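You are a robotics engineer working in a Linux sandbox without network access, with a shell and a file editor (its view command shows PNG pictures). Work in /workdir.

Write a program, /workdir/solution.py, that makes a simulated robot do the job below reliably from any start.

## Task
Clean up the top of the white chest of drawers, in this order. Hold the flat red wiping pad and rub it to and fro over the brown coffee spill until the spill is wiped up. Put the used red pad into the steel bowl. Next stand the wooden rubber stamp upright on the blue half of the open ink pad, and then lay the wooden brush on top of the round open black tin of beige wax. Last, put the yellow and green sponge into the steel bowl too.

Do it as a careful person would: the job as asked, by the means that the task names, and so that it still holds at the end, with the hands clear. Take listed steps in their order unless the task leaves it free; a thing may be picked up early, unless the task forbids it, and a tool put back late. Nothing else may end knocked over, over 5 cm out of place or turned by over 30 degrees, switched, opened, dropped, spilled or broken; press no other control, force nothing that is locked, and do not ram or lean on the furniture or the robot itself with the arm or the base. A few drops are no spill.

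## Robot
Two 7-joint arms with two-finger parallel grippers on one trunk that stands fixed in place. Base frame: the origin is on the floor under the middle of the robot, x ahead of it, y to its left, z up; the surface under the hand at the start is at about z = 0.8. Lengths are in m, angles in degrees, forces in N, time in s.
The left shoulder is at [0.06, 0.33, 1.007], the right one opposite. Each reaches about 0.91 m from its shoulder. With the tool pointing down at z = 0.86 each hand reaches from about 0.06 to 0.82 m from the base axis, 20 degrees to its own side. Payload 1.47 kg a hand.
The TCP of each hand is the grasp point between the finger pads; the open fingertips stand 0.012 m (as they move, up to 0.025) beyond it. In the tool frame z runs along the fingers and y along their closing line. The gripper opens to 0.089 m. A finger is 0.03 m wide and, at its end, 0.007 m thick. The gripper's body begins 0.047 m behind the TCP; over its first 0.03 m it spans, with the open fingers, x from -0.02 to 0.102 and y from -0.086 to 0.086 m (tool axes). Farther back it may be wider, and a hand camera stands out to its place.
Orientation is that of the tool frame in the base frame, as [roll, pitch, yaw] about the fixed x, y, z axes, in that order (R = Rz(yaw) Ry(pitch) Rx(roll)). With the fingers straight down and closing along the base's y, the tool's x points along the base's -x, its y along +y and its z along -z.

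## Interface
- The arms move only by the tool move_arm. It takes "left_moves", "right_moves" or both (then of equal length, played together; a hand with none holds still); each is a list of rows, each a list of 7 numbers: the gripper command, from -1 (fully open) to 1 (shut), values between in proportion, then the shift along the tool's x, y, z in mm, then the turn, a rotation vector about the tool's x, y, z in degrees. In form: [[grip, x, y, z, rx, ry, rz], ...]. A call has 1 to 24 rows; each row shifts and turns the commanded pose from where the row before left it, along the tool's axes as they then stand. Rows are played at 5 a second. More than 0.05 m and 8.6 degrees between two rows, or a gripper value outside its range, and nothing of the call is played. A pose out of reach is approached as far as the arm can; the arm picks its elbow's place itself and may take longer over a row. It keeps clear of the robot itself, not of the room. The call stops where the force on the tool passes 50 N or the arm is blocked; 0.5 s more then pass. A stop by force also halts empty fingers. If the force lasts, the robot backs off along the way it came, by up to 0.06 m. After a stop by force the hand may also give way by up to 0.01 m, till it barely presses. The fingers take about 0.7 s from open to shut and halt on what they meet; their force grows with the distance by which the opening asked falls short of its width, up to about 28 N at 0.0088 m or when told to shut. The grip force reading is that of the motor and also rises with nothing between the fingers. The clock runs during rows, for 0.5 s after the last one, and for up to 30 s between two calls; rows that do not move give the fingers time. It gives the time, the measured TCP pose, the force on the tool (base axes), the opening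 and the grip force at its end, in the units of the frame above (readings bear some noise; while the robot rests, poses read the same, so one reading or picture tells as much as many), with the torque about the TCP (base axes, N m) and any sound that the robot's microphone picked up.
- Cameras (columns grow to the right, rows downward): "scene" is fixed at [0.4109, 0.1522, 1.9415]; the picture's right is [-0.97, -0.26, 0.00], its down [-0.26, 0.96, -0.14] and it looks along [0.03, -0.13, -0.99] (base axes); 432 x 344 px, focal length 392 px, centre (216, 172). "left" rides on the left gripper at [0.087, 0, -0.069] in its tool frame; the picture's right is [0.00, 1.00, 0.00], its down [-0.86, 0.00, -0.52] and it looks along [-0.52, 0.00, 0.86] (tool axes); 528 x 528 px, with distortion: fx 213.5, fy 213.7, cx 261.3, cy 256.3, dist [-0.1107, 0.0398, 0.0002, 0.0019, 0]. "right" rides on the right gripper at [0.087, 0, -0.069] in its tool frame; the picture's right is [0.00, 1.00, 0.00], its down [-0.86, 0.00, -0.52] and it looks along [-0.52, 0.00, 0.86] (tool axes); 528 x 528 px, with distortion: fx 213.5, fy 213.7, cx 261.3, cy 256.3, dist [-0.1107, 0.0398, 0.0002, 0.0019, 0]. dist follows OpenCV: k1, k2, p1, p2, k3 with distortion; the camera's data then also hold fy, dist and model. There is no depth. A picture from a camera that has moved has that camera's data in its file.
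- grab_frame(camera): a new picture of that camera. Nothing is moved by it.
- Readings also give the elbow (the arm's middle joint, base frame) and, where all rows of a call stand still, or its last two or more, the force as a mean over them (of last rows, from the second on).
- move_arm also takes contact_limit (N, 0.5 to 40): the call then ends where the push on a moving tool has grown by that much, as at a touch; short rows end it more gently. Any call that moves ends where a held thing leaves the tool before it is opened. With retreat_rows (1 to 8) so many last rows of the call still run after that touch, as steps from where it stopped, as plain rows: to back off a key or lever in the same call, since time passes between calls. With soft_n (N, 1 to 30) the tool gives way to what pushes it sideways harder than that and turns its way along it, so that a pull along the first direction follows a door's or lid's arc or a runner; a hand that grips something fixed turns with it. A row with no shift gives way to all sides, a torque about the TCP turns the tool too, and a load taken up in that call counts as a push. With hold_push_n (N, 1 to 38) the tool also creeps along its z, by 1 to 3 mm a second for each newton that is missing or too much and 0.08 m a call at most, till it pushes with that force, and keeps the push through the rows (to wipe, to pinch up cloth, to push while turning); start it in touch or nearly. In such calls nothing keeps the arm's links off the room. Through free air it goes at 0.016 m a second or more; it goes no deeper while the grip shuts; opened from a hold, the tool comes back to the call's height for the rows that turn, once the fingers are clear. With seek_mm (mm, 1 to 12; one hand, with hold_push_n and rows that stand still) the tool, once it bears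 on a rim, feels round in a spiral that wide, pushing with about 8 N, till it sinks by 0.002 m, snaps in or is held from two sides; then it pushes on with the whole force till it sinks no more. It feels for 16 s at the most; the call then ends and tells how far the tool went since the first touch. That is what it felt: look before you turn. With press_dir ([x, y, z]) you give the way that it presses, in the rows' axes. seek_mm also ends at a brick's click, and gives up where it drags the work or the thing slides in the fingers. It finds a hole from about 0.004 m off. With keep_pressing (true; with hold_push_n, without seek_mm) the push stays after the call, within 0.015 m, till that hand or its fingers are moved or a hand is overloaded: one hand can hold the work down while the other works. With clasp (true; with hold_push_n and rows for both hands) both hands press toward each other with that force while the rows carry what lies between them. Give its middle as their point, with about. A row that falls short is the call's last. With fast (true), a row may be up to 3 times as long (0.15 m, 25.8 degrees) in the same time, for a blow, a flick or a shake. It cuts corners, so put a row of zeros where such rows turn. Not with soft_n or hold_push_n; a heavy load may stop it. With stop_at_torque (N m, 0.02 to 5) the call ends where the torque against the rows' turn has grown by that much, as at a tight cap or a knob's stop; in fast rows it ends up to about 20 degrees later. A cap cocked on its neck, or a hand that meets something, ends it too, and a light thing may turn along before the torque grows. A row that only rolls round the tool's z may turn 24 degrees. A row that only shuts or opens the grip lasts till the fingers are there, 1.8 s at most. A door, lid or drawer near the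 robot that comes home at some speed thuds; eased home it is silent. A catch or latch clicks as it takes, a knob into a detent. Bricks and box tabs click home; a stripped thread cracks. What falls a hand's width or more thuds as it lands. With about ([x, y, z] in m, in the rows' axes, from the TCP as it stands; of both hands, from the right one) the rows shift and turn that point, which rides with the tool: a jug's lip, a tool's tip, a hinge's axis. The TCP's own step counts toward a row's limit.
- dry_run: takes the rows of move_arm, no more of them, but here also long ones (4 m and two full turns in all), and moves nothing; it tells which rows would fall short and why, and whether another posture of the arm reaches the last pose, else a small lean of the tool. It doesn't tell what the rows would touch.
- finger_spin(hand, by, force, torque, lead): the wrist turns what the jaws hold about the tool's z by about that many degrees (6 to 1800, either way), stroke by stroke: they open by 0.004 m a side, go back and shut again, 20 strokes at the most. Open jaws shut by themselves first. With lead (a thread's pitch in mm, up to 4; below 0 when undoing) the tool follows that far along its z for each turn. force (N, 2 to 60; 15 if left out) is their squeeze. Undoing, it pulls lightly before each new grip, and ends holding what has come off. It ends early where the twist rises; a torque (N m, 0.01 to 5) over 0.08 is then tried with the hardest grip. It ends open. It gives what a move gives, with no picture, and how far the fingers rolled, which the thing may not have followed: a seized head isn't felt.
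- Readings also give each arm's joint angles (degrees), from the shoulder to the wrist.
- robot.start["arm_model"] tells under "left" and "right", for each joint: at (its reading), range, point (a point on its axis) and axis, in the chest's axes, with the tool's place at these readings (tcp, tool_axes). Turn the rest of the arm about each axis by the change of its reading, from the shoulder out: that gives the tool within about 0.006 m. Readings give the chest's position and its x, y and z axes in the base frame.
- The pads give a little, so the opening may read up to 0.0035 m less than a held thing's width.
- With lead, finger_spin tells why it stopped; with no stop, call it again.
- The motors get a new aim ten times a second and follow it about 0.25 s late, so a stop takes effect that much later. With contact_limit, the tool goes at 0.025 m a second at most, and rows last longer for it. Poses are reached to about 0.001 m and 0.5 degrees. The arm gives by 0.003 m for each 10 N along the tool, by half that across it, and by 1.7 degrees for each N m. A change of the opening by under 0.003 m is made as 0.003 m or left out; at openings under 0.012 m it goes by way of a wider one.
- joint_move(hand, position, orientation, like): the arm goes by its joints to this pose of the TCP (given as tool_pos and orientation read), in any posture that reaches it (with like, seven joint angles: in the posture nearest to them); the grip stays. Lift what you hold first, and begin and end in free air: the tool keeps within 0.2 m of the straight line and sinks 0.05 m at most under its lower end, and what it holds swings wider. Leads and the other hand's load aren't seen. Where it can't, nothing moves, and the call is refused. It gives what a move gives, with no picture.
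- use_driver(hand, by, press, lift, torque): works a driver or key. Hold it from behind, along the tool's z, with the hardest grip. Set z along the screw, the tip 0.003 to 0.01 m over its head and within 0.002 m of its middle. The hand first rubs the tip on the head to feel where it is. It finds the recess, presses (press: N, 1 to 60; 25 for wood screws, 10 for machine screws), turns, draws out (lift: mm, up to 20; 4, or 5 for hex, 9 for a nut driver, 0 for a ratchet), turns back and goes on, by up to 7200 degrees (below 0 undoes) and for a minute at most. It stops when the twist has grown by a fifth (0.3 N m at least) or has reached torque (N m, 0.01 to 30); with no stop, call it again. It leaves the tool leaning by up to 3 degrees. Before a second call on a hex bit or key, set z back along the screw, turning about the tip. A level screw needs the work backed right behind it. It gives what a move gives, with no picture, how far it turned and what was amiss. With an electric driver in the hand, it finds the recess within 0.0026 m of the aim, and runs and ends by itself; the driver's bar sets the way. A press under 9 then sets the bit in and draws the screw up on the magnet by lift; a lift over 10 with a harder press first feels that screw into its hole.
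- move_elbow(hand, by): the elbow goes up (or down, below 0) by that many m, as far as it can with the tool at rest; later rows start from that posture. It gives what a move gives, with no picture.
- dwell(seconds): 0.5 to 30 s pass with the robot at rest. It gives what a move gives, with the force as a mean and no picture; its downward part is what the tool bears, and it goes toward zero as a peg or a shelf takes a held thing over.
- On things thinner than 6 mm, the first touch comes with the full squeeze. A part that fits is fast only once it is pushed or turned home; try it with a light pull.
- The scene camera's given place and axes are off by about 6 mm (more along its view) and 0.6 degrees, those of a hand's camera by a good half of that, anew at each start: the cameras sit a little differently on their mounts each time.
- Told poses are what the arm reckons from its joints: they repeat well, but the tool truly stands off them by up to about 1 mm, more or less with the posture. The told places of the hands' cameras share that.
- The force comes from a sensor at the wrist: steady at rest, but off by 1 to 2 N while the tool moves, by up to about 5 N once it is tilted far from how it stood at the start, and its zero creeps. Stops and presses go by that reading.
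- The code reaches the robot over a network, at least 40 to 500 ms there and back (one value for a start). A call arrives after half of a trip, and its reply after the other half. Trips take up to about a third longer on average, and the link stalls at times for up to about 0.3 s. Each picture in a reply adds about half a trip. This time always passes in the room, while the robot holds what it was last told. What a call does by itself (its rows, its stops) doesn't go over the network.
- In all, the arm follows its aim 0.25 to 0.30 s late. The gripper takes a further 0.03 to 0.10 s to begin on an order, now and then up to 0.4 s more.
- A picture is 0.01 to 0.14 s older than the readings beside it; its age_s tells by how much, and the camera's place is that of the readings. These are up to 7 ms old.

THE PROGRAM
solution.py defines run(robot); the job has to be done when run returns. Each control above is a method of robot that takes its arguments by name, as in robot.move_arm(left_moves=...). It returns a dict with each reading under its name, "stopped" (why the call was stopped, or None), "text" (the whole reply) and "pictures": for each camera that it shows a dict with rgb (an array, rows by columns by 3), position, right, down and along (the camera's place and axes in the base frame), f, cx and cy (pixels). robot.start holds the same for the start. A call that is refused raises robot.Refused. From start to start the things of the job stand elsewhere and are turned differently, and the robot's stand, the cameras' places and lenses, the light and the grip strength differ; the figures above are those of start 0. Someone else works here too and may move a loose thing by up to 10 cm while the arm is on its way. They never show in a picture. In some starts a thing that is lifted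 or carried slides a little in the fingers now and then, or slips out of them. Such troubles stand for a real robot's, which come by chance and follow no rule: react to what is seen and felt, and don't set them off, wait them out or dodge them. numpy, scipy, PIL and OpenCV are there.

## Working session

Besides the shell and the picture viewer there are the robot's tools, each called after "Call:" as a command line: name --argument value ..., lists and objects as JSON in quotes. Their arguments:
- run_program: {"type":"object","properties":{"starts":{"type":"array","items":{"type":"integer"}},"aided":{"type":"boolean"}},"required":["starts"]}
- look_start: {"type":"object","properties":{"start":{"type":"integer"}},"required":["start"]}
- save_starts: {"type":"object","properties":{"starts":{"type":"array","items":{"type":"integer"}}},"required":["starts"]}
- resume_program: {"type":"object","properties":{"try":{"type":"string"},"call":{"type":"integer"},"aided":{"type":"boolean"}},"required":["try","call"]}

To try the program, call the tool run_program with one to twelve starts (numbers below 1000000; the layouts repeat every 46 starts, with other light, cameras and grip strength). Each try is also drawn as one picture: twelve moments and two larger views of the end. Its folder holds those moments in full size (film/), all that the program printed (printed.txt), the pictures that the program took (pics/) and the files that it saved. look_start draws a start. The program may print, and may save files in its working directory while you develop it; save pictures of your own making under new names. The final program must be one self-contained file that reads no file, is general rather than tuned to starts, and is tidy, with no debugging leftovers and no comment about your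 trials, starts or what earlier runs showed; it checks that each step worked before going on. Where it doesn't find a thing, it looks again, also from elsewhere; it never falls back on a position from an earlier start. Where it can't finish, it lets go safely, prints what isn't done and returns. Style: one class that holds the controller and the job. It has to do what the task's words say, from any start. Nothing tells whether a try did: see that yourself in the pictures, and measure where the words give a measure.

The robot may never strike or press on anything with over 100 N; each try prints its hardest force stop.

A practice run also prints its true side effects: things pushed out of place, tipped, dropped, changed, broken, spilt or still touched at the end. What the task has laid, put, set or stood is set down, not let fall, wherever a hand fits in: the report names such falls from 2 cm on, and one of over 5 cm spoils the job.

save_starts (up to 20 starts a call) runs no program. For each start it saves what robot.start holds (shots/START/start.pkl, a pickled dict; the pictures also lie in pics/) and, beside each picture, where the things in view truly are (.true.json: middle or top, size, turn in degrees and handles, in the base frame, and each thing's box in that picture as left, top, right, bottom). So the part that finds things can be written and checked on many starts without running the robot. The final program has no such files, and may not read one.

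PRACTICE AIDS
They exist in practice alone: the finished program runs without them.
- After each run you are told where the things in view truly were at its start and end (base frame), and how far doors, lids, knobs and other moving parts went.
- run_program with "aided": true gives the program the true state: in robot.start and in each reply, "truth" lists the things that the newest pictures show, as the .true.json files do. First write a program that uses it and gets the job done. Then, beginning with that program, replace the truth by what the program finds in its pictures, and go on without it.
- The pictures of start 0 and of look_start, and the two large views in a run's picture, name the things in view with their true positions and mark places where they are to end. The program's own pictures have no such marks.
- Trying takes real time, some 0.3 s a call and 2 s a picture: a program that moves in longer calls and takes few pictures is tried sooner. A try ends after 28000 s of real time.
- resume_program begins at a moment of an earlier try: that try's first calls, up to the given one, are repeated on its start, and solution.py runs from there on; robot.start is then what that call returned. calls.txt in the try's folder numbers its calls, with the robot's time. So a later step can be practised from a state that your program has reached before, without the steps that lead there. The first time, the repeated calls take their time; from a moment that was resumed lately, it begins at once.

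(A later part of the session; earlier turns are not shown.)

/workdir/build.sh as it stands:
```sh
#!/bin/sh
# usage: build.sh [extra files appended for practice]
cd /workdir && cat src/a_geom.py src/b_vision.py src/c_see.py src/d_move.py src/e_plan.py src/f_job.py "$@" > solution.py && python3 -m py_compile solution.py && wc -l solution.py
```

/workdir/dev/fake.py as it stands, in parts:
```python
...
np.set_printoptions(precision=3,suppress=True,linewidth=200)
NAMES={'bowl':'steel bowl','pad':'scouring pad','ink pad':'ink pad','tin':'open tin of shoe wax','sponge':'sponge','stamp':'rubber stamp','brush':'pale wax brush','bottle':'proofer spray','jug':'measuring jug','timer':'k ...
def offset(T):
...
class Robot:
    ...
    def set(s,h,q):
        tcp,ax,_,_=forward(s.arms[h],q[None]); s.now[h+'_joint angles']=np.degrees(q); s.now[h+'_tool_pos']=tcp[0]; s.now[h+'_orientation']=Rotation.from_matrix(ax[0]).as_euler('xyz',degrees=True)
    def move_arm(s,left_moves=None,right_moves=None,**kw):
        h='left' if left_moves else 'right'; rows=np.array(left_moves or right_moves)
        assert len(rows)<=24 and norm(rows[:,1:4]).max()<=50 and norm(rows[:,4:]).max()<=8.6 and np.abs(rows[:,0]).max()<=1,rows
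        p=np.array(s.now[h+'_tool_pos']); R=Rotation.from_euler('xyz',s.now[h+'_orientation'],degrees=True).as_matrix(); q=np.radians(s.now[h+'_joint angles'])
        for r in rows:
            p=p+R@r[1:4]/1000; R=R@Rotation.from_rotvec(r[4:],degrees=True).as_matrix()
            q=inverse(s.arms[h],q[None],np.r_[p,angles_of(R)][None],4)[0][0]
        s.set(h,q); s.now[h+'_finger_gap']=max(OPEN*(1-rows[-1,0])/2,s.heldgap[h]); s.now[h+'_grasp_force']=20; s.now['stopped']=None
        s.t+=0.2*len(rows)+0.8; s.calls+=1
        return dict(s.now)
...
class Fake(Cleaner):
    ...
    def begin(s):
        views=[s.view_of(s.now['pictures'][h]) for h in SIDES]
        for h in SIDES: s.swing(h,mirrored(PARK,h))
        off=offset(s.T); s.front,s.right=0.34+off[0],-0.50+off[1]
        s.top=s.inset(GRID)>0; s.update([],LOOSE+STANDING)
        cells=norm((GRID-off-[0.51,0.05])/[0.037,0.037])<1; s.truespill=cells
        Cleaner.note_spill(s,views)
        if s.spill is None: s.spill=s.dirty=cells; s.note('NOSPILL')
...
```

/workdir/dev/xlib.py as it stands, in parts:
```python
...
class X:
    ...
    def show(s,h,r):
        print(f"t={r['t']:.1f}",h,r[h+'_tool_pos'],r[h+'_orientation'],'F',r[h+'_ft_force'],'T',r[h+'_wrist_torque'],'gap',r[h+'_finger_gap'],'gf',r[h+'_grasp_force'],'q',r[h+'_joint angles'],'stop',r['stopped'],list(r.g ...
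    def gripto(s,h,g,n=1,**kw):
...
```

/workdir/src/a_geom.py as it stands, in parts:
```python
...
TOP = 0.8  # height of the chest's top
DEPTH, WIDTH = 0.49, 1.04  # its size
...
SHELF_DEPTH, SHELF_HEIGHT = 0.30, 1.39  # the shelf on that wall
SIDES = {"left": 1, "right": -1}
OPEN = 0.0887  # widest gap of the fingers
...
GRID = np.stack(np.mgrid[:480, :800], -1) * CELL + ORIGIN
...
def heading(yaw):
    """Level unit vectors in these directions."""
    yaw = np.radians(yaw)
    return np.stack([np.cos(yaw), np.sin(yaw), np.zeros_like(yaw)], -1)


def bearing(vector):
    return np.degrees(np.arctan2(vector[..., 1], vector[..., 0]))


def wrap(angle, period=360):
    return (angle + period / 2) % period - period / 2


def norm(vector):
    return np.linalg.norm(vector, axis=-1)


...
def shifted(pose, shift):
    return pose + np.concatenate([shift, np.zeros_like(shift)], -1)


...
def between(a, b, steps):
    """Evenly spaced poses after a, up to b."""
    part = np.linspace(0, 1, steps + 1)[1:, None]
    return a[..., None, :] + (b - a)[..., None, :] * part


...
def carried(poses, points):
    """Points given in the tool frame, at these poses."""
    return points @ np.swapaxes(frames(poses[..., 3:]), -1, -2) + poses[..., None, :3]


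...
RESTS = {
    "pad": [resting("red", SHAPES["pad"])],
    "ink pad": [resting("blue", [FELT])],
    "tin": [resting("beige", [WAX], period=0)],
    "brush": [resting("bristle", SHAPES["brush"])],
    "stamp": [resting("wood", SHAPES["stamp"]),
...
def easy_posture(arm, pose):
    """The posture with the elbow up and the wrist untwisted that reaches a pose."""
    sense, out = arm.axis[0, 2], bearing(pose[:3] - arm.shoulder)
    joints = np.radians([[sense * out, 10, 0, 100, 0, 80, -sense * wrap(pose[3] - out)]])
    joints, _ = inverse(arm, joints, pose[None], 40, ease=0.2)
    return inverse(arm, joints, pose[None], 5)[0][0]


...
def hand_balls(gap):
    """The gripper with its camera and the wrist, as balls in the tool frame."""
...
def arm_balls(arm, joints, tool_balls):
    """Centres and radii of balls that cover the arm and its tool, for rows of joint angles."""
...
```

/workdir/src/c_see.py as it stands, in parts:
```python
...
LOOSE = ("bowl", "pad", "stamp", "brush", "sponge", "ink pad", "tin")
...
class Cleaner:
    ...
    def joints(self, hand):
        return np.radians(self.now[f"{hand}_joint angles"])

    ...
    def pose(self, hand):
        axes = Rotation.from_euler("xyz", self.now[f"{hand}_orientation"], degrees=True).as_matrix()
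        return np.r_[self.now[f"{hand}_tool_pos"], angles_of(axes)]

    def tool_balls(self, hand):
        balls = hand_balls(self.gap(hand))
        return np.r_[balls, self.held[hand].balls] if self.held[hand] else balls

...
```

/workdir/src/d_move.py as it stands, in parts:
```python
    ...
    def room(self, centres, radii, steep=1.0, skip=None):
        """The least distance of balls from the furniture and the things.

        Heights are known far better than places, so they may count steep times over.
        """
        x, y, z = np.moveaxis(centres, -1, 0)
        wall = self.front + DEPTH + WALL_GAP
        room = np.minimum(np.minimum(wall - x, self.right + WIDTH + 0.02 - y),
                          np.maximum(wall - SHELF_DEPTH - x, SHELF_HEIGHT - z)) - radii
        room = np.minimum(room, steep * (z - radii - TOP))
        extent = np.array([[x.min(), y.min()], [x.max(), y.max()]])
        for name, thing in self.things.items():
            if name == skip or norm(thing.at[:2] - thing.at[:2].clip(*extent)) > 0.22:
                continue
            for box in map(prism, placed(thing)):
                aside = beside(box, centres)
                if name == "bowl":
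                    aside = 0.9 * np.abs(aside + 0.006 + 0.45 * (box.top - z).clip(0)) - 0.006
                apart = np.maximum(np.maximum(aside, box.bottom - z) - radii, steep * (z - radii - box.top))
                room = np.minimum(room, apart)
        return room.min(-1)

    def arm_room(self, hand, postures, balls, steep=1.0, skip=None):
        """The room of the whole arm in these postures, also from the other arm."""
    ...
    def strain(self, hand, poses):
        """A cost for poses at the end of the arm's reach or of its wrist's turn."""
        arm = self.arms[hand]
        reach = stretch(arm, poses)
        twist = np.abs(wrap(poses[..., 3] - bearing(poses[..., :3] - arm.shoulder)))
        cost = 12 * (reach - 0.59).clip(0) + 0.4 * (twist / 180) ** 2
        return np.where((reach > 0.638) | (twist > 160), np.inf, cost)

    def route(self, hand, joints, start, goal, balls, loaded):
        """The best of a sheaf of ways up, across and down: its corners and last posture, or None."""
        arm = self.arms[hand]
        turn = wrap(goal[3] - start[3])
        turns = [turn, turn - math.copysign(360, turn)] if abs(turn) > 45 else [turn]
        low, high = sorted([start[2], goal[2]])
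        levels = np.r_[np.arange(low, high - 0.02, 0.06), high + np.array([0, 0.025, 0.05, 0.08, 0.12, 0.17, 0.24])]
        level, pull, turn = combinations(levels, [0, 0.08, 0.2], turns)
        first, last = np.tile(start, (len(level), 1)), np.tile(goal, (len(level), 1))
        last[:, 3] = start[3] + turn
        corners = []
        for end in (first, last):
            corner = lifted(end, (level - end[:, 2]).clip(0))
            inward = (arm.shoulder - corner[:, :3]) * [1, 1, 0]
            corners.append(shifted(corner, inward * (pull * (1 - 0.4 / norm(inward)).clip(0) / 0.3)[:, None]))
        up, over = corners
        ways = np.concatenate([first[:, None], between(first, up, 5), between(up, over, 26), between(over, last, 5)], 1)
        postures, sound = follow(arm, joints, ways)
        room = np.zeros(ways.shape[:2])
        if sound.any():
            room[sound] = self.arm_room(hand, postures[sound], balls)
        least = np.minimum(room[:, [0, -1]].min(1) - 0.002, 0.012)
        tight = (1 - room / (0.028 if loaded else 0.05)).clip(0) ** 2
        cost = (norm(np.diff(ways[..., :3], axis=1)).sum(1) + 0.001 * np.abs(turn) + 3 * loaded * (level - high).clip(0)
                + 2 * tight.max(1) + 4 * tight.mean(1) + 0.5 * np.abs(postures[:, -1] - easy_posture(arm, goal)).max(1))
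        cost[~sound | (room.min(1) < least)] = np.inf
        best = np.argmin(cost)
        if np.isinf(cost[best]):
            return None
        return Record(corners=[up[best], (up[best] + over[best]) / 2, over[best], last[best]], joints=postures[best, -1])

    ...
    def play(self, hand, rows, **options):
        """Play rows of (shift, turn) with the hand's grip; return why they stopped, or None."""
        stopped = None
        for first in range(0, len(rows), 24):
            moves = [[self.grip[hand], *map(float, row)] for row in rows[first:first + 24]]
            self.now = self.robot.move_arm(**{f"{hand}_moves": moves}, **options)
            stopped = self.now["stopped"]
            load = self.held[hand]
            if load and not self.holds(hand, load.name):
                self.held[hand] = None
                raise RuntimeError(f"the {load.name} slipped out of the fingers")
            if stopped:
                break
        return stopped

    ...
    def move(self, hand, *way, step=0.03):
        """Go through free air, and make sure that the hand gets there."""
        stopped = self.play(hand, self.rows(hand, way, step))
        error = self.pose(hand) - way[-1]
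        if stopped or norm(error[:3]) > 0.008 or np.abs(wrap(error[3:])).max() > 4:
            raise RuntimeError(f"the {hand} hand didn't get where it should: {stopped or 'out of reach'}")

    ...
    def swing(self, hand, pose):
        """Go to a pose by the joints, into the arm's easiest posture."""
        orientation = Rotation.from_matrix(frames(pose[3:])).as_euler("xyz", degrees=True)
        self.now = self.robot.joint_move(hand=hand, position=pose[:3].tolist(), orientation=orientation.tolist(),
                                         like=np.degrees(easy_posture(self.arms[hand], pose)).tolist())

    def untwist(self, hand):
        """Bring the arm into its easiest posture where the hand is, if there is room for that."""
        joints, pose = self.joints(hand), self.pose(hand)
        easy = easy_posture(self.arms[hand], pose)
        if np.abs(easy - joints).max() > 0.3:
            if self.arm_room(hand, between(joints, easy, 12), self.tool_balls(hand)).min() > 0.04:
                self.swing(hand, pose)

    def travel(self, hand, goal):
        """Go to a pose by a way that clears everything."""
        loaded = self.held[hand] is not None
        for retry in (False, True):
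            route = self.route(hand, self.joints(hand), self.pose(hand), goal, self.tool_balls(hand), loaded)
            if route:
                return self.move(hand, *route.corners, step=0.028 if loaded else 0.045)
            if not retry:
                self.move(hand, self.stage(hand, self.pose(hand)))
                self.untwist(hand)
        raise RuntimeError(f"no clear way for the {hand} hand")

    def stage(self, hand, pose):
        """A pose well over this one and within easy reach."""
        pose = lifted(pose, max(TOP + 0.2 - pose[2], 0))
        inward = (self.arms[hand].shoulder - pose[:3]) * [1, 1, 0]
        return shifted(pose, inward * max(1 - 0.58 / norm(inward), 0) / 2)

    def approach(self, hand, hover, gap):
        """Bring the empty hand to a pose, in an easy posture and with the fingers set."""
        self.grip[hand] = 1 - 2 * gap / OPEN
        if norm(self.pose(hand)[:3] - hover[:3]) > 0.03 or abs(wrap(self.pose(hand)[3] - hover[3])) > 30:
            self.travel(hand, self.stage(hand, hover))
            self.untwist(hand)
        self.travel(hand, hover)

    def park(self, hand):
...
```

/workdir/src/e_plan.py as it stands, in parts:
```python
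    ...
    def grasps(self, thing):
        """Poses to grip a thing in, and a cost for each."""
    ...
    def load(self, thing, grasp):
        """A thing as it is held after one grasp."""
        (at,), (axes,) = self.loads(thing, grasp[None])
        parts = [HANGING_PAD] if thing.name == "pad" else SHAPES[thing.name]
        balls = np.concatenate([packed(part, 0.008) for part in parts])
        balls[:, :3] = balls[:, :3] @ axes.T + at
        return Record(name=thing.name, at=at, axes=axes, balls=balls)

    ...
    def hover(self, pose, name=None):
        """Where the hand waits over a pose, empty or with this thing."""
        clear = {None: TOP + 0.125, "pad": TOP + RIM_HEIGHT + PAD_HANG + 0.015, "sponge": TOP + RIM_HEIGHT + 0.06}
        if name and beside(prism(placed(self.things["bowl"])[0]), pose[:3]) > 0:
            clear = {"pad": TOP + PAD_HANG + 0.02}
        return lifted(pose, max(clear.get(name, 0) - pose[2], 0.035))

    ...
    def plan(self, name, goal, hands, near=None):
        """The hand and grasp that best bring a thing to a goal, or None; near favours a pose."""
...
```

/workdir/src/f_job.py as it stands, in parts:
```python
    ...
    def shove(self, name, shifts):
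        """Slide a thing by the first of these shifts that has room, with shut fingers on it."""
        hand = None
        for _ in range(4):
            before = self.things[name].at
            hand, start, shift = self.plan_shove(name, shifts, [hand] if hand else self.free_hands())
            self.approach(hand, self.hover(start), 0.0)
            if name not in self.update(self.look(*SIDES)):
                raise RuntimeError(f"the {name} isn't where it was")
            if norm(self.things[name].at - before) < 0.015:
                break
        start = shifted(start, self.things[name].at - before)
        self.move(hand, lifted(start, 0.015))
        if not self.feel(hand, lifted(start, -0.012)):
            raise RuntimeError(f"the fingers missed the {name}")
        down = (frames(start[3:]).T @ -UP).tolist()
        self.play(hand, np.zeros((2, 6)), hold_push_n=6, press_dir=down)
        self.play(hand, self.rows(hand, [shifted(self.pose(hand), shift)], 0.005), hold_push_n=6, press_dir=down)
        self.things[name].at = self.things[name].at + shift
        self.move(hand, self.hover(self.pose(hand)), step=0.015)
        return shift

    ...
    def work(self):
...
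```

```bash
cd /workdir && python3 - <<'EOF'
p='/workdir/src/d_move.py'; s=open(p).read()
s=s.replace('''        room = np.minimum(np.minimum(wall - x, self.right + WIDTH + 0.02 - y),
                          np.maximum(wall - SHELF_DEPTH - x, SHELF_HEIGHT - z)) - radii
''','''        shelf = np.maximum(wall - SHELF_DEPTH - x, SHELF_HEIGHT - z)
        cabinet = np.maximum(self.right + WIDTH + 0.02 - y, self.front - 0.12 - x)
        room = np.minimum(wall - x, np.minimum(shelf, cabinet)) - radii
''')
s=s.replace('''    def route(self, hand, joints, start, goal, balls, loaded):
        """The best of a sheaf of ways up, across and down: its corners and last posture, or None."""
''','''    def route(self, hand, joints, start, goal, balls, loaded, bow=0.0):
        """The best of a sheaf of ways up, across and down: its corners and last posture, or None.

        The way across bends out sideways by the bow.
        """
''')
s=s.replace('''        ways = np.concatenate([first[:, None], between(first, up, 5), between(up, over, 26), between(over, last, 5)], 1)
''','''        middle = shifted((up + over) / 2, bow * heading(bearing(over - up) + 90))
        ways = np.concatenate([first[:, None], between(first, up, 5), between(up, middle, 13),
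                               between(middle, over, 13), between(over, last, 5)], 1)
''')
s=s.replace("(up[best] + over[best]) / 2, over[best]","middle[best], over[best]")
s=s.replace('''            route = self.route(hand, self.joints(hand), self.pose(hand), goal, self.tool_balls(hand), loaded)
            if route:
                return self.move(hand, *route.corners, step=0.028 if loaded else 0.045)
            if not retry:
''','''            for bow in (0, 0.1, -0.1, 0.2, -0.2):
                route = self.route(hand, self.joints(hand), self.pose(hand), goal, self.tool_balls(hand), loaded, bow)
                if route:
                    return self.move(hand, *route.corners, step=0.028 if loaded else 0.045)
            if not retry:
''')
s=s.replace('''        if norm(self.pose(hand)[:3] - hover[:3]) > 0.03 or abs(wrap(self.pose(hand)[3] - hover[3])) > 30:
            self.travel(hand, self.stage(hand, hover))
            self.untwist(hand)
        self.travel(hand, hover)
''','''        route = self.route(hand, self.joints(hand), self.pose(hand), hover, self.tool_balls(hand), False)
        if not route or np.abs(route.joints - easy_posture(self.arms[hand], hover)).max() > 0.5:
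            with suppress(RuntimeError):
                self.travel(hand, self.stage(hand, hover))
                self.untwist(hand)
        self.travel(hand, hover)
''')
open(p,'w').write(s)
p='/workdir/dev/fake.py'; s=open(p).read()
s=s.replace("-0.50+off[1]","-0.40+off[1]")
open(p,'w').write(s)
EOF
cd dev; python3 fake.py 9 17 25 30 | cut -c1-500; cat > q1.py <<'EOF'
from fake import *
for s,n in ((31,'pad'),(42,'pad'),(4,'sponge'),(10,'sponge'),(33,'sponge')):
    d,T=load(s); c=Fake(d,T); c.begin(); th=c.things[n]
    g,co=c.grasps(th); b=hand_balls(OPEN)
    print(s,n,th.at,th.yaw,c.front,{k:round(float(norm((v.at-th.at)[:2])),3) for k,v in c.things.items() if norm((v.at-th.at)[:2])<0.22})
    r=c.room(carried(g,b[:,:3]),b[:,3],6,n)
    if n=='pad': print(np.c_[g[:,:4],co,r,c.strain('right',g)][::5])
    else: i=np.argsort(-r)[:3]; print(np.c_[g,r,c.strain('left',g)][i])
EOF
python3 q1.py
```

```text
9 cpu 8 sim 142 calls 60 pad r g[42 0 -3] r[-0 -0 0] | stroke 105 0.05 1.00 | stamp r g[75 0 0] r[31 -0 0] | brush l g[-65 15 -0] r[-60 15 -0] | sponge r g[29 40 0] r[-75 25  0] ['All done.']
17 cpu 13 sim 151 calls 68 pad r g[-10  0 -3] r[-0 -0 0] | stroke -15 0.10 1.00 | stamp r g[60 0 0] r[61 -0 0] | brush l g[-114  40  -0] r[-50 40 -0] | sponge r g[62 28 0] r[-105  13  0] | TROUBLE no clear way for the right hand | TROUBLE no clear way for the right hand | TROUBLE no clear way for the right hand | TROUBLE no clear way for the right hand | TROUBLE no clear way for the right hand | TROUBLE no clear way for the right hand | TROUBLE no clear way for the right hand ['All done.']
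25 cpu 6 sim 150 calls 64 pad r g[-77  0 -3] r[15 -0 0] | stroke -0 0.10 1.00 | stamp l g[285  0  0] r[-4 -0 0] | brush l g[-14 40 -0] r[-30 40  0] | sponge l g[335 40  0] r[-60 25  0] ['All done.']
30 cpu 6 sim 142 calls 58 pad r g[106  0  3] r[-0 -0 0] | stroke 15 0.10 1.00 | stamp l g[270  0  0] r[-38 -0  0] | brush l g[-82 15 -0] r[-60 15 -0] | sponge r g[96 15 0] r[ 0 -0 0] ['All done.']
31 pad [ 0.391 -0.269  0.8  ] 0.0 0.34 {'bottle': 0.12, 'pad': 0.0}
[[  0.426  -0.269   0.821 -90.      0.     -0.04    0.122]
 [  0.426  -0.269   0.821  90.      0.      0.006   0.08 ]
 [  0.356  -0.269   0.821  90.        inf   0.032   0.076]
 [  0.356  -0.269   0.821 270.        inf   0.021   0.128]]
42 pad [ 0.349 -0.266  0.8  ] 179.0 0.29000000000000004 {'bottle': 0.12, 'pad': 0.0}
[[  0.314  -0.265   0.821  89.        inf   0.03    0.069]
 [  0.314  -0.265   0.821 269.        inf   0.016   0.137]
 [  0.384  -0.267   0.821 269.      0.     -0.037   0.129]
 [  0.384  -0.267   0.821 449.      0.      0.006   0.075]]
4 sponge [0.673 0.211 0.8  ] 161.76750891929618 0.29000000000000004 {'timer': 0.09, 'stamp': 0.212, 'ink pad': 0.191, 'tin': 0.145, 'sponge': 0.0}
[[  0.688   0.206   0.828 161.768   0.      0.      0.011     inf]
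 [  0.681   0.208   0.831 161.768  15.      0.      0.008     inf]
 [  0.673   0.211   0.831 161.768  15.      0.      0.005     inf]]
10 sponge [0.728 0.12  0.8  ] 97.6789638073687 0.29000000000000004 {'timer': 0.147, 'stamp': 0.191, 'ink pad': 0.188, 'sponge': 0.0}
[[  0.726   0.136   0.831 277.679  50.      0.     -0.005   0.054]
 [  0.726   0.136   0.832 277.679  40.      0.     -0.006   0.054]
 [  0.727   0.128   0.831 277.679  50.      0.     -0.006   0.053]]
33 sponge [0.613 0.304 0.8  ] 98.3102771675242 0.34 {'timer': 0.097, 'brush': 0.192, 'ink pad': 0.176, 'jug': 0.138, 'sponge': 0.0}
[[  0.611   0.32    0.828 278.31    0.      0.      0.001   0.08 ]
 [  0.615   0.288   0.832  98.31   40.      0.      0.      0.13 ]
 [  0.615   0.288   0.832  98.31   28.      0.      0.      0.13 ]]
```

```bash
cd /workdir/dev; cat > q1.py <<'EOF'
from fake import *
class D(Fake):
    def travel(c,hand,goal):
        try: super().travel(hand,goal)
        except RuntimeError:
            print('pose',c.pose(hand),np.degrees(c.joints(hand)),'goal',goal,c.things['bottle'].at)
            for j in (c.joints(hand),easy_posture(c.arms[hand],goal)):
                C,r=arm_balls(c.arms[hand],j[None],c.tool_balls(hand)); ro=c.room(C[0][:,None],r[:,None]); print(np.degrees(j),ro.min(),ro.argmin(),C[0][ro.argmin()], c.arm_room(hand,j[None],c.tool_balls(hand)))
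            raise SystemExit
for s in (17,):
    d,T=load(s); c=D(d,T)
    try: c.work()
    except SystemExit: pass
d,T=load(31); c=Fake(d,T); c.begin(); th=c.things['pad']; g,co=c.grasps(th); b=hand_balls(OPEN); hand='right'
for p in g[5:10]:
    for q in (p,c.hover(p),c.hover(p,'pad')):
        j=easy_posture(c.arms[hand],q)
        C,r=arm_balls(c.arms[hand],j[None],b); ro=c.room(C[0][:,None],r[:,None],6,'pad'); print(q,ro.min().round(3),ro.argmin(),C[0][ro.argmin()])
EOF
python3 q1.py
```

```text
pose [  0.613  -0.367   1.    150.     13.     -0.   ] [ -49.472   49.693   76.717   71.722  -38.144  100.69  -130.75 ] goal [ 0.4  -0.33  1.16 -0.   32.   12.  ] [ 0.474 -0.4    0.8  ]
[ -49.472   49.693   76.717   71.722  -38.144  100.69  -130.75 ] 0.038393098601572515 99 [ 0.662 -0.396  1.244] [0.038]
[  1.089 -49.915  -6.822 137.185  10.502  62.125 -10.604] 0.082934270789332 97 [ 0.317 -0.363  1.293] [0.083]
[ 0.426 -0.269  0.821 90.     0.     3.   ] -0.004 10 [ 0.364 -0.28   1.071]
[ 0.426 -0.269  0.925 90.     0.     3.   ] -0.003 100 [ 0.431 -0.312  1.012]
[ 0.426 -0.269  0.925 90.     0.     3.   ] -0.003 100 [ 0.431 -0.312  1.012]
[ 0.426 -0.281  0.821 90.     0.     3.   ] -0.012 10 [ 0.364 -0.29   1.071]
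[ 0.426 -0.281  0.925 90.     0.     3.   ] -0.015 100 [ 0.431 -0.324  1.012]
[ 0.426 -0.281  0.925 90.     0.     3.   ] -0.015 100 [ 0.431 -0.324  1.012]
[ 0.426 -0.257  0.821 90.     0.     3.   ] 0.004 10 [ 0.365 -0.271  1.071]
[ 0.426 -0.257  0.925 90.     0.     3.   ] 0.009 100 [ 0.431 -0.3    1.012]
[ 0.426 -0.257  0.925 90.     0.     3.   ] 0.009 100 [ 0.431 -0.3    1.012]
[ 0.426 -0.293  0.821 90.     0.     3.   ] -0.02 10 [ 0.364 -0.3    1.071]
[ 0.426 -0.293  0.925 90.     0.     3.   ] -0.027 100 [ 0.431 -0.336  1.012]
[ 0.426 -0.293  0.925 90.     0.     3.   ] -0.027 100 [ 0.431 -0.336  1.012]
[ 0.426 -0.245  0.821 90.     0.     3.   ] 0.012 10 [ 0.365 -0.261  1.071]
[ 0.426 -0.245  0.925 90.     0.     3.   ] 0.021 100 [ 0.431 -0.288  1.012]
[ 0.426 -0.245  0.925 90.     0.     3.   ] 0.021 100 [ 0.431 -0.288  1.012]
```

```bash
cd /workdir && python3 - <<'EOF'
p='/workdir/src/d_move.py'; s=open(p).read()
s=s.replace('''    def route(self, hand, joints, start, goal, balls, loaded, bow=0.0):
        """The best of a sheaf of ways up, across and down: its corners and last posture, or None.

        The way across bends out sideways by the bow.
        """
''','''    def route(self, hand, joints, start, goal, balls, loaded):
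        """The corners and the last posture of a clear way between two poses, or None."""
        routes = (self.bowed_route(hand, joints, start, goal, balls, loaded, bow) for bow in (0, 0.1, -0.1, 0.2, -0.2))
        return next(filter(None, routes), None)

    def bowed_route(self, hand, joints, start, goal, balls, loaded, bow):
        """The best of a sheaf of ways up, across and down that bend out sideways by the bow."""
''')
a=s.index("    def travel("); b=s.index("    def stage(")
s=s[:a]+'''    def take_route(self, hand, goal):
        """Go to a pose if there is a clear way, and tell whether there was."""
        loaded = self.held[hand] is not None
        route = self.route(hand, self.joints(hand), self.pose(hand), goal, self.tool_balls(hand), loaded)
        if route:
            self.move(hand, *route.corners, step=0.028 if loaded else 0.045)
        return route is not None

    def travel(self, hand, goal):
        """Go to a pose, by way of a roomier one if need be."""
        if self.take_route(hand, goal):
            return
        pose, middle = self.pose(hand), [self.front + 0.17, 0.05 * SIDES[hand], TOP + 0.2]
        for hub in (self.stage(hand, pose), np.r_[middle, pose[3:]], np.r_[middle, 0, 20, 0]):
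            if self.take_route(hand, hub):
                self.untwist(hand)
                if self.take_route(hand, goal):
                    return
        raise RuntimeError(f"no clear way for the {hand} hand")

'''+s[b:]
s=s.replace('''            with suppress(RuntimeError):
                self.travel(hand, self.stage(hand, hover))
                self.untwist(hand)
''','''            if self.take_route(hand, self.stage(hand, hover)):
                self.untwist(hand)
''')
open(p,'w').write(s)
EOF
cd dev; (timeout 550 python3 fake.py $(seq 0 2 45) > /tmp/f0.txt 2>&1 &  timeout 550 python3 fake.py $(seq 1 2 45) > /tmp/f1.txt 2>&1; wait); sort -n /tmp/f0.txt /tmp/f1.txt | grep -E "TROUBLE|SHOVE|Not|Error|cpu [1-9][0-9]|^17" | cut -c1-330
```

```text
4 cpu 7 sim 172 calls 73 pad r g[8 0 3] r[-0 -0 0] | stroke -45 0.09 1.00 | stamp l g[285  0  0] r[23 -0 0] | brush r g[67 28 0] r[40 28 0] | SHOVE sponge [-0.063 -0.03 ] | sponge r g[342 28  0] r[-0 13 -0] ['All done.']
8 cpu 7 sim 166 calls 70 pad r g[82 0 3] r[-0 -0 0] | stroke 30 0.11 1.00 | stamp l g[ 0 30 0] r[-52 30  0] | SHOVE brush [-0.063  0.03 ] | brush l g[-72 50 -0] r[-10 50  0] | sponge l g[334  0  0] r[-45 30  0] ['All done.']
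9 cpu 11 sim 144 calls 61 pad r g[42 0 -3] r[-0 -0 0] | stroke 105 0.05 1.00 | stamp r g[75 0 0] r[31 -0 0] | brush l g[-65 15 -0] r[-60 15 -0] | sponge r g[29 40 0] r[-75 25  0] ['All done.']
10 cpu 8 sim 207 calls 89 SHOVE ink pad [0.017 0.017] | pad r g[-6 0 3] r[-0 -0 0] | stroke 60 0.07 1.00 | stamp l g[330  0  0] r[-21 -0  0] | brush r g[-35 28 -0] r[60 28 0] | SHOVE sponge [-0.07  0.  ] | sponge l g[278 15  0] r[-30 15  0] | sponge r g[120 15  0] r[-0 -0 -0] ['All done.']
12 cpu 7 sim 192 calls 85 SHOVE ink pad [0.024 0.   ] | pad r g[366  0  3] r[-0 -0 0] | stroke 15 0.10 1.00 | stamp l g[345  0  0] r[-42 -0  0] | brush l g[ 1 15 0] r[10 15 -0] | sponge l g[84 28 0] r[-60 28  0] | sponge r g[30 15 0] r[-0 -0 0] ['All done.']
17 cpu 9 sim 155 calls 64 pad r g[350  0  3] r[-0 -0 0] | stroke -15 0.10 1.00 | stamp r g[60 0 0] r[61 -0 0] | brush l g[-114  40  -0] r[-50 40 -0] | sponge r g[62 28 0] r[-105  13  0] ['All done.']
18 cpu 7 sim 173 calls 73 pad r g[-37  0 -3] r[ 0 -0 0] | stroke 45 0.10 1.00 | stamp l g[315  0  0] r[-25 -0  0] | SHOVE brush [-0.063  0.03 ] | brush l g[-65 28 -0] r[-40 28  0] | sponge r g[56 28 0] r[-15 13 -0] ['All done.']
23 cpu 7 sim 172 calls 72 pad r g[323  0  3] r[-0 -0 0] | stroke 45 0.10 1.00 | stamp l g[285  0  0] r[ 8 -0 0] | SHOVE brush [-0.07  0.  ] | brush r g[83 40 0] r[ 79 39 -14] | sponge r g[91 15 0] r[ 0 -0 0] ['All done.']
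31 cpu 11 sim 166 calls 69 SHOVE pad [0.028 0.028] | pad r g[90 0 3] r[-0 -0 0] | stroke -45 0.09 1.00 | stamp l g[15 0 0] r[-67 -0  0] | brush r g[95 28 0] r[40 28 -0] | sponge r g[80 40 0] r[15 10 -0] ['All done.']
33 cpu 8 sim 172 calls 70 pad r g[180  0  3] r[15 -0 0] | stroke -90 0.08 1.00 | stamp l g[345 15  0] r[-18 15  0] | brush l g[-51 40 -0] r[-60 40  0] | SHOVE sponge [-0.07  0.  ] | sponge l g[278  0  0] r[-45 30  0] ['All done.']
42 cpu 9 sim 159 calls 68 SHOVE pad [0.028 0.028] | pad r g[449  0  3] r[15 -0 0] | stroke 15 0.10 1.00 | stamp l g[330  0  0] r[-7 -0 0] | brush l g[ 0 40 0] r[-60 40  0] | sponge r g[63 28 0] r[15 13 -0] ['All done.']
45 cpu 9 sim 190 calls 82 SHOVE ink pad [0.    0.024] | pad r g[23 0 -3] r[-0 -0 0] | stroke 75 0.09 1.00 | stamp r g[75 0 0] r[40 -0 0] | brush r g[50 40 0] r[60 40 0] | sponge l g[337 50  0] r[-60 50  0] | sponge r g[330 15  0] r[-0 -0 -0] ['All done.']
```

```bash
cd /workdir && cat > dev/trace.py <<'EOF'


import time, traceback, sys, pickle
np.set_printoptions(precision=3, suppress=True, linewidth=200)
_NAMES={'bowl':'steel bowl','pad':'scouring pad','ink pad':'ink pad','tin':'open tin of shoe wax','sponge':'sponge','stamp':'rubber stamp','brush':'pale wax brush','bottle':'proofer spray','jug':'measuring jug','timer':'dial'}
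class _Tap:
    def __init__(s, robot):
        s.r=robot; s.start=robot.start; s.Refused=robot.Refused; s.n=0; s.truth={}; s.f=open('log.txt','w'); s.note(robot.start); s.t=0; s.frames=[]
    def note(s, r):
        tr=r.get('truth') or []
        if isinstance(tr,dict): tr=tr.get('things',[])
        for t in tr: s.truth[t['name']]=t
        s.t=r.get('t',getattr(s,'t',0))
    def log(s,*a): print(f'[{s.n} {s.t:.0f}s]',*a,file=s.f,flush=True)
    def __getattr__(s,name):
        def call(**kw):
            r=getattr(s.r,name)(**kw); s.n+=1; s.note(r)
            if name=='move_arm':
                h='left' if 'left_moves' in kw else 'right'; opts={k:v for k,v in kw.items() if 'moves' not in k}
                if opts or r['stopped'] or len(kw[h+'_moves'])==1:
                    s.log('   .',h,len(kw[h+'_moves']),{k:v for k,v in opts.items() if k!='press_dir'},np.array(r[h+'_tool_pos']),'F',np.array(r[h+'_ft_force']).round(1),'gap',r[h+'_finger_gap'],r[h+'_grasp_force'],(r['stopped'] or '')[-45:])
            if name=='joint_move': s.log('   . joint_move',kw['hand'],r['stopped'] or '')
            return r
        return call
class _Traced(Cleaner):
    def __init__(s,robot):
        s.tap=_Tap(robot); super().__init__(s.tap); s.shots=[]
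    def view_of(s,p):
        s.shots.append((s.tap.n,{k:v for k,v in p.items() if k!='rgb'},{k:v for k,v in s.now.items() if k.startswith(('left','right'))},dict(s.held),dict(s.things),dict(s.tap.truth),(s.front,s.right)))
        return super().view_of(p)
    def update(s,views,names=LOOSE,surely=False):
        t0=time.process_time(); shown=super().update(views,names,surely); out=[]
        for n in names:
            if n in shown:
                t=s.things[n]; tr=s.tap.truth.get(_NAMES[n]); txt=f'{n[:3]} q{t.quality:.2f}'
                k=[r is t.rest for r in RESTS.get(n,[t.rest])].index(True)
                if k: txt+=f' rest{k}'
                if tr:
                    e=norm(t.at[:2]-tr['centre'][:2])*1000; txt+=f' e{e:.0f}'+('!' if e>9 else '')
                    if n in('brush','stamp','ink pad','pad') and 'yaw' in tr:
                        txt+=f" a{wrap(t.yaw-tr['yaw']+(90 if n=='brush' else 0),360 if n=='ink pad' else 180):.0f}"
                else: txt+=f' ({t.at[0]:.3f},{t.at[1]:.3f},{t.yaw:.0f})'
                out.append(txt)
            elif n not in s.in_bowl and not any(l and l.name==n for l in s.held.values()): out.append(n[:3]+' -')
        s.tap.log('  see',len(views),' | '.join(out),f'cpu{time.process_time()-t0:.1f}')
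        return shown
    def begin(s):
        super().begin(); s.tap.log('top',round(s.front,3),round(s.right,3),'spill',None if s.spill is None else (s.spill.sum()*4,GRID[s.spill].mean(0)))
    def pick(s,name,goal,plan):
        s.tap.log('PICK',name,plan.hand,plan.grasp,'->',plan.release); return super().pick(name,goal,plan)
    def lower(s,hand,release,b):
        s.tap.log('LOWER',s.held[hand].name,release); return super().lower(hand,release,b)
    def shove(s,name,shifts):
        s.tap.log('SHOVE',name); r=super().shove(name,shifts); s.tap.log('  shoved',r); return r
    def stroke(s,h,d):
        r=super().stroke(h,d); s.tap.log('STROKE',r[0],r[1][:2],'covers',r[2].sum(),'of',d.sum()); return r
    def residue(s,h):
        r=super().residue(h); s.tap.log('  residue',r.sum()); return r
    def survey(s,*n):
        s.tap.log('SURVEY',n); super().survey(*n)
        if s.in_bowl: s.tap.log('  in bowl',s.in_bowl)
    def move(s,hand,*way,step=0.03):
        super().move(hand,*way,step=step)
    def recover(s):
        s.tap.log('TROUBLE',sys.exc_info()[1],[f.name for f in traceback.extract_tb(sys.exc_info()[2])][1:])
        try: super().recover()
        except Exception as e: s.tap.log('RECOVER FAILED',e); raise
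def run(robot):
    c=_Traced(robot)
    try: c.work()
    finally:
        c.tap.log('END'); pickle.dump(c.shots,open('shots.pkl','wb'))
EOF
./build.sh dev/trace.py
```

```text
1552 solution.py
```

Call:
run_program --starts '[0,1]' --aided true

```text
start 0: the program ran to its end; ended at 701 s after 401 calls; force stops 0; side effects: none; picture: runs/013_start0/film.png
truly, at the start (base frame, m): scouring pad middle [0.431, -0.134, 0.805], turned 123.0 degrees; steel bowl middle [0.693, -0.281, 0.848], turned 95.0 degrees; rubber stamp middle [0.434, 0.168, 0.839], turned 62.0 degrees; ink pad middle [0.603, 0.147, 0.807], turned -173.0 degrees; pale wax brush middle [0.613, -0.071, 0.818], turned 113.0 degrees; open tin of shoe wax middle [0.789, 0.064, 0.809], turned 11.0 degrees; sponge middle [0.604, 0.326, 0.816]; proofer spray trigger middle [0.43, -0.301, 0.98], turned to -0.0 degrees (shut 0.0, open 20.0); proofer spray middle [0.43, -0.332, 0.912], turned -90.0 degrees
truly, at the end (base frame, m): scouring pad middle [0.682, -0.288, 0.82]; steel bowl middle [0.693, -0.281, 0.848], turned 95.0 degrees; rubber stamp middle [0.603, 0.148, 0.853], turned 20.0 degrees; ink pad middle [0.603, 0.147, 0.807], turned -173.0 degrees; pale wax brush middle [0.786, 0.063, 0.836], turned 31.0 degrees; open tin of shoe wax middle [0.789, 0.064, 0.809], turned 11.0 degrees; sponge middle [0.691, -0.272, 0.835], turned -28.0 degrees; job card middle [0.43, 0.35, 0.801], turned -85.0 degrees; navy shoelace middle [0.473, 0.527, 0.802]; measuring jug middle [0.635, 0.49, 0.872], turned 0.0 degrees; dial middle [0.71, 0.35, 0.848], turned to 0.0 degrees (shut 0.0, open 355.0); kitchen timer middle [0.71, 0.35, 0.817], turned -90.0 degrees; ink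 pad lid middle [0.611, 0.074, 0.802], turned to 180.0 degrees (shut 0.0, open 180.0)
truly, parts that move: proofer spray trigger turns from 0 (shut) to 20 (open) degrees: -0 at the start, -0 to -0 on the way, -0 at the end; dial turns from 0 (shut) to 355 (open) degrees: 0 at the start, 0 to 0 on the way, 0 at the end; top right supply chest drawer slides from 0 (shut) to 393 (open) mm: 0 at the start, 0 to 0 on the way, 0 at the end; ink pad lid turns from 0 (shut) to 180 (open) degrees: 180 at the start, 180 to 180 on the way, 180 at the end; top left supply chest drawer slides from 0 (shut) to 393 (open) mm: 0 at the start, 0 to 0 on the way, 0 at the end; hot tap turns from 0 (shut) to 85 (open) degrees: 0 at the start, 0 to 0 on the way, 0 at the end
brush: can't find the tin
brush: can't find the tin
brush: can't find the tin
brush: can't find the tin
brush: can't find the tin
brush: can't find the tin
brush: can't find the tin
sponge: the sponge is no longer to be had with the right hand
sponge: the sponge is no longer to be had with the right hand
sponge: the sponge is no longer to be had with the right hand
sponge: the grip missed the sponge
sponge: the grip missed the sponge
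sponge: the grip missed the sponge
sponge: the grip missed the sponge
sponge: the grip missed the sponge
sponge: the grip missed the sponge
sponge: the grip missed the sponge
sponge: the grip missed the sponge
sponge: the grip missed the sponge
sponge: the grip missed the sponge
sponge: the grip missed the sponge
Not done: the sponge isn't at the bowl

start 1: the program ran to its end; ended at 494 s after 325 calls; force stops 0; side effects: none; picture: runs/013_start1/film.png
truly, at the start (base frame, m): scouring pad middle [0.434, -0.205, 0.805], turned 105.0 degrees; steel bowl middle [0.724, -0.263, 0.848], turned 136.0 degrees; rubber stamp middle [0.411, 0.009, 0.839], turned 163.0 degrees; ink pad middle [0.614, 0.12, 0.807], turned -90.0 degrees; pale wax brush middle [0.647, 0.008, 0.818], turned -116.0 degrees; open tin of shoe wax middle [0.794, 0.113, 0.809], turned 138.0 degrees; sponge middle [0.58, 0.26, 0.816]; proofer spray trigger middle [0.43, -0.351, 0.98], turned to -0.0 degrees (shut 0.0, open 20.0); proofer spray middle [0.43, -0.382, 0.912], turned -90.0 degrees; job card middle [0.43, 0.3, 0.801], turned -85.0 degrees
truly, at the end (base frame, m): scouring pad middle [0.725, -0.246, 0.826]; steel bowl middle [0.724, -0.263, 0.848], turned 136.0 degrees; rubber stamp middle [0.604, 0.121, 0.853], turned 84.0 degrees; ink pad middle [0.614, 0.12, 0.807], turned -90.0 degrees; pale wax brush middle [0.785, 0.109, 0.836], turned -150.0 degrees; open tin of shoe wax middle [0.794, 0.112, 0.809], turned 138.0 degrees; sponge middle [0.729, -0.278, 0.834], turned 78.0 degrees; proofer spray trigger middle [0.43, -0.351, 0.98], turned to -0.0 degrees (shut 0.0, open 20.0); proofer spray middle [0.43, -0.382, 0.912], turned -90.0 degrees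; job card middle [0.43, 0.3, 0.801], turned -85.0 degrees; measuring jug middle [0.635, 0.44, 0.872], turned 0.0 degrees; navy shoelace middle [0.473, 0.477, 0.802]; dial middle [0.71, 0.3, 0.848], turned to 0.0 degrees (shut 0.0, open 355.0)
truly, parts that move: proofer spray trigger turns from 0 (shut) to 20 (open) degrees: -0 at the start, -0 to -0 on the way, -0 at the end; dial turns from 0 (shut) to 355 (open) degrees: 0 at the start, 0 to 0 on the way, 0 at the end; top right supply chest drawer slides from 0 (shut) to 393 (open) mm: 0 at the start, 0 to 0 on the way, 0 at the end; ink pad lid turns from 0 (shut) to 180 (open) degrees: 180 at the start, 180 to 180 on the way, 180 at the end; second right supply chest drawer slides from 0 (shut) to 393 (open) mm: 0 at the start, 0 to 0 on the way, 0 at the end; top left supply chest drawer slides from 0 (shut) to 393 (open) mm: 0 at the start, 0 to 0 on the way, 0 at the end
pad: the right hand didn't get where it should: out of reach
brush: can't find the tin
brush: can't find the tin
brush: can't find the tin
brush: can't find the tin
brush: can't find the tin
brush: can't find the tin
brush: can't find the tin
sponge: the grip missed the sponge
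sponge: the grip missed the sponge
sponge: the grip missed the sponge
sponge: no way to get at the sponge
sponge: the grip missed the sponge
sponge: the grip missed the sponge
sponge: the grip missed the sponge
sponge: the grip missed the sponge
sponge: no way to get at the sponge
sponge: no way to get at the sponge
sponge: no way to get at the sponge
sponge: no way to get at the sponge
sponge: no way to get at the sponge
sponge: no way to get at the sponge
sponge: no way to get at the sponge
Not done: the sponge isn't at the bowl
```

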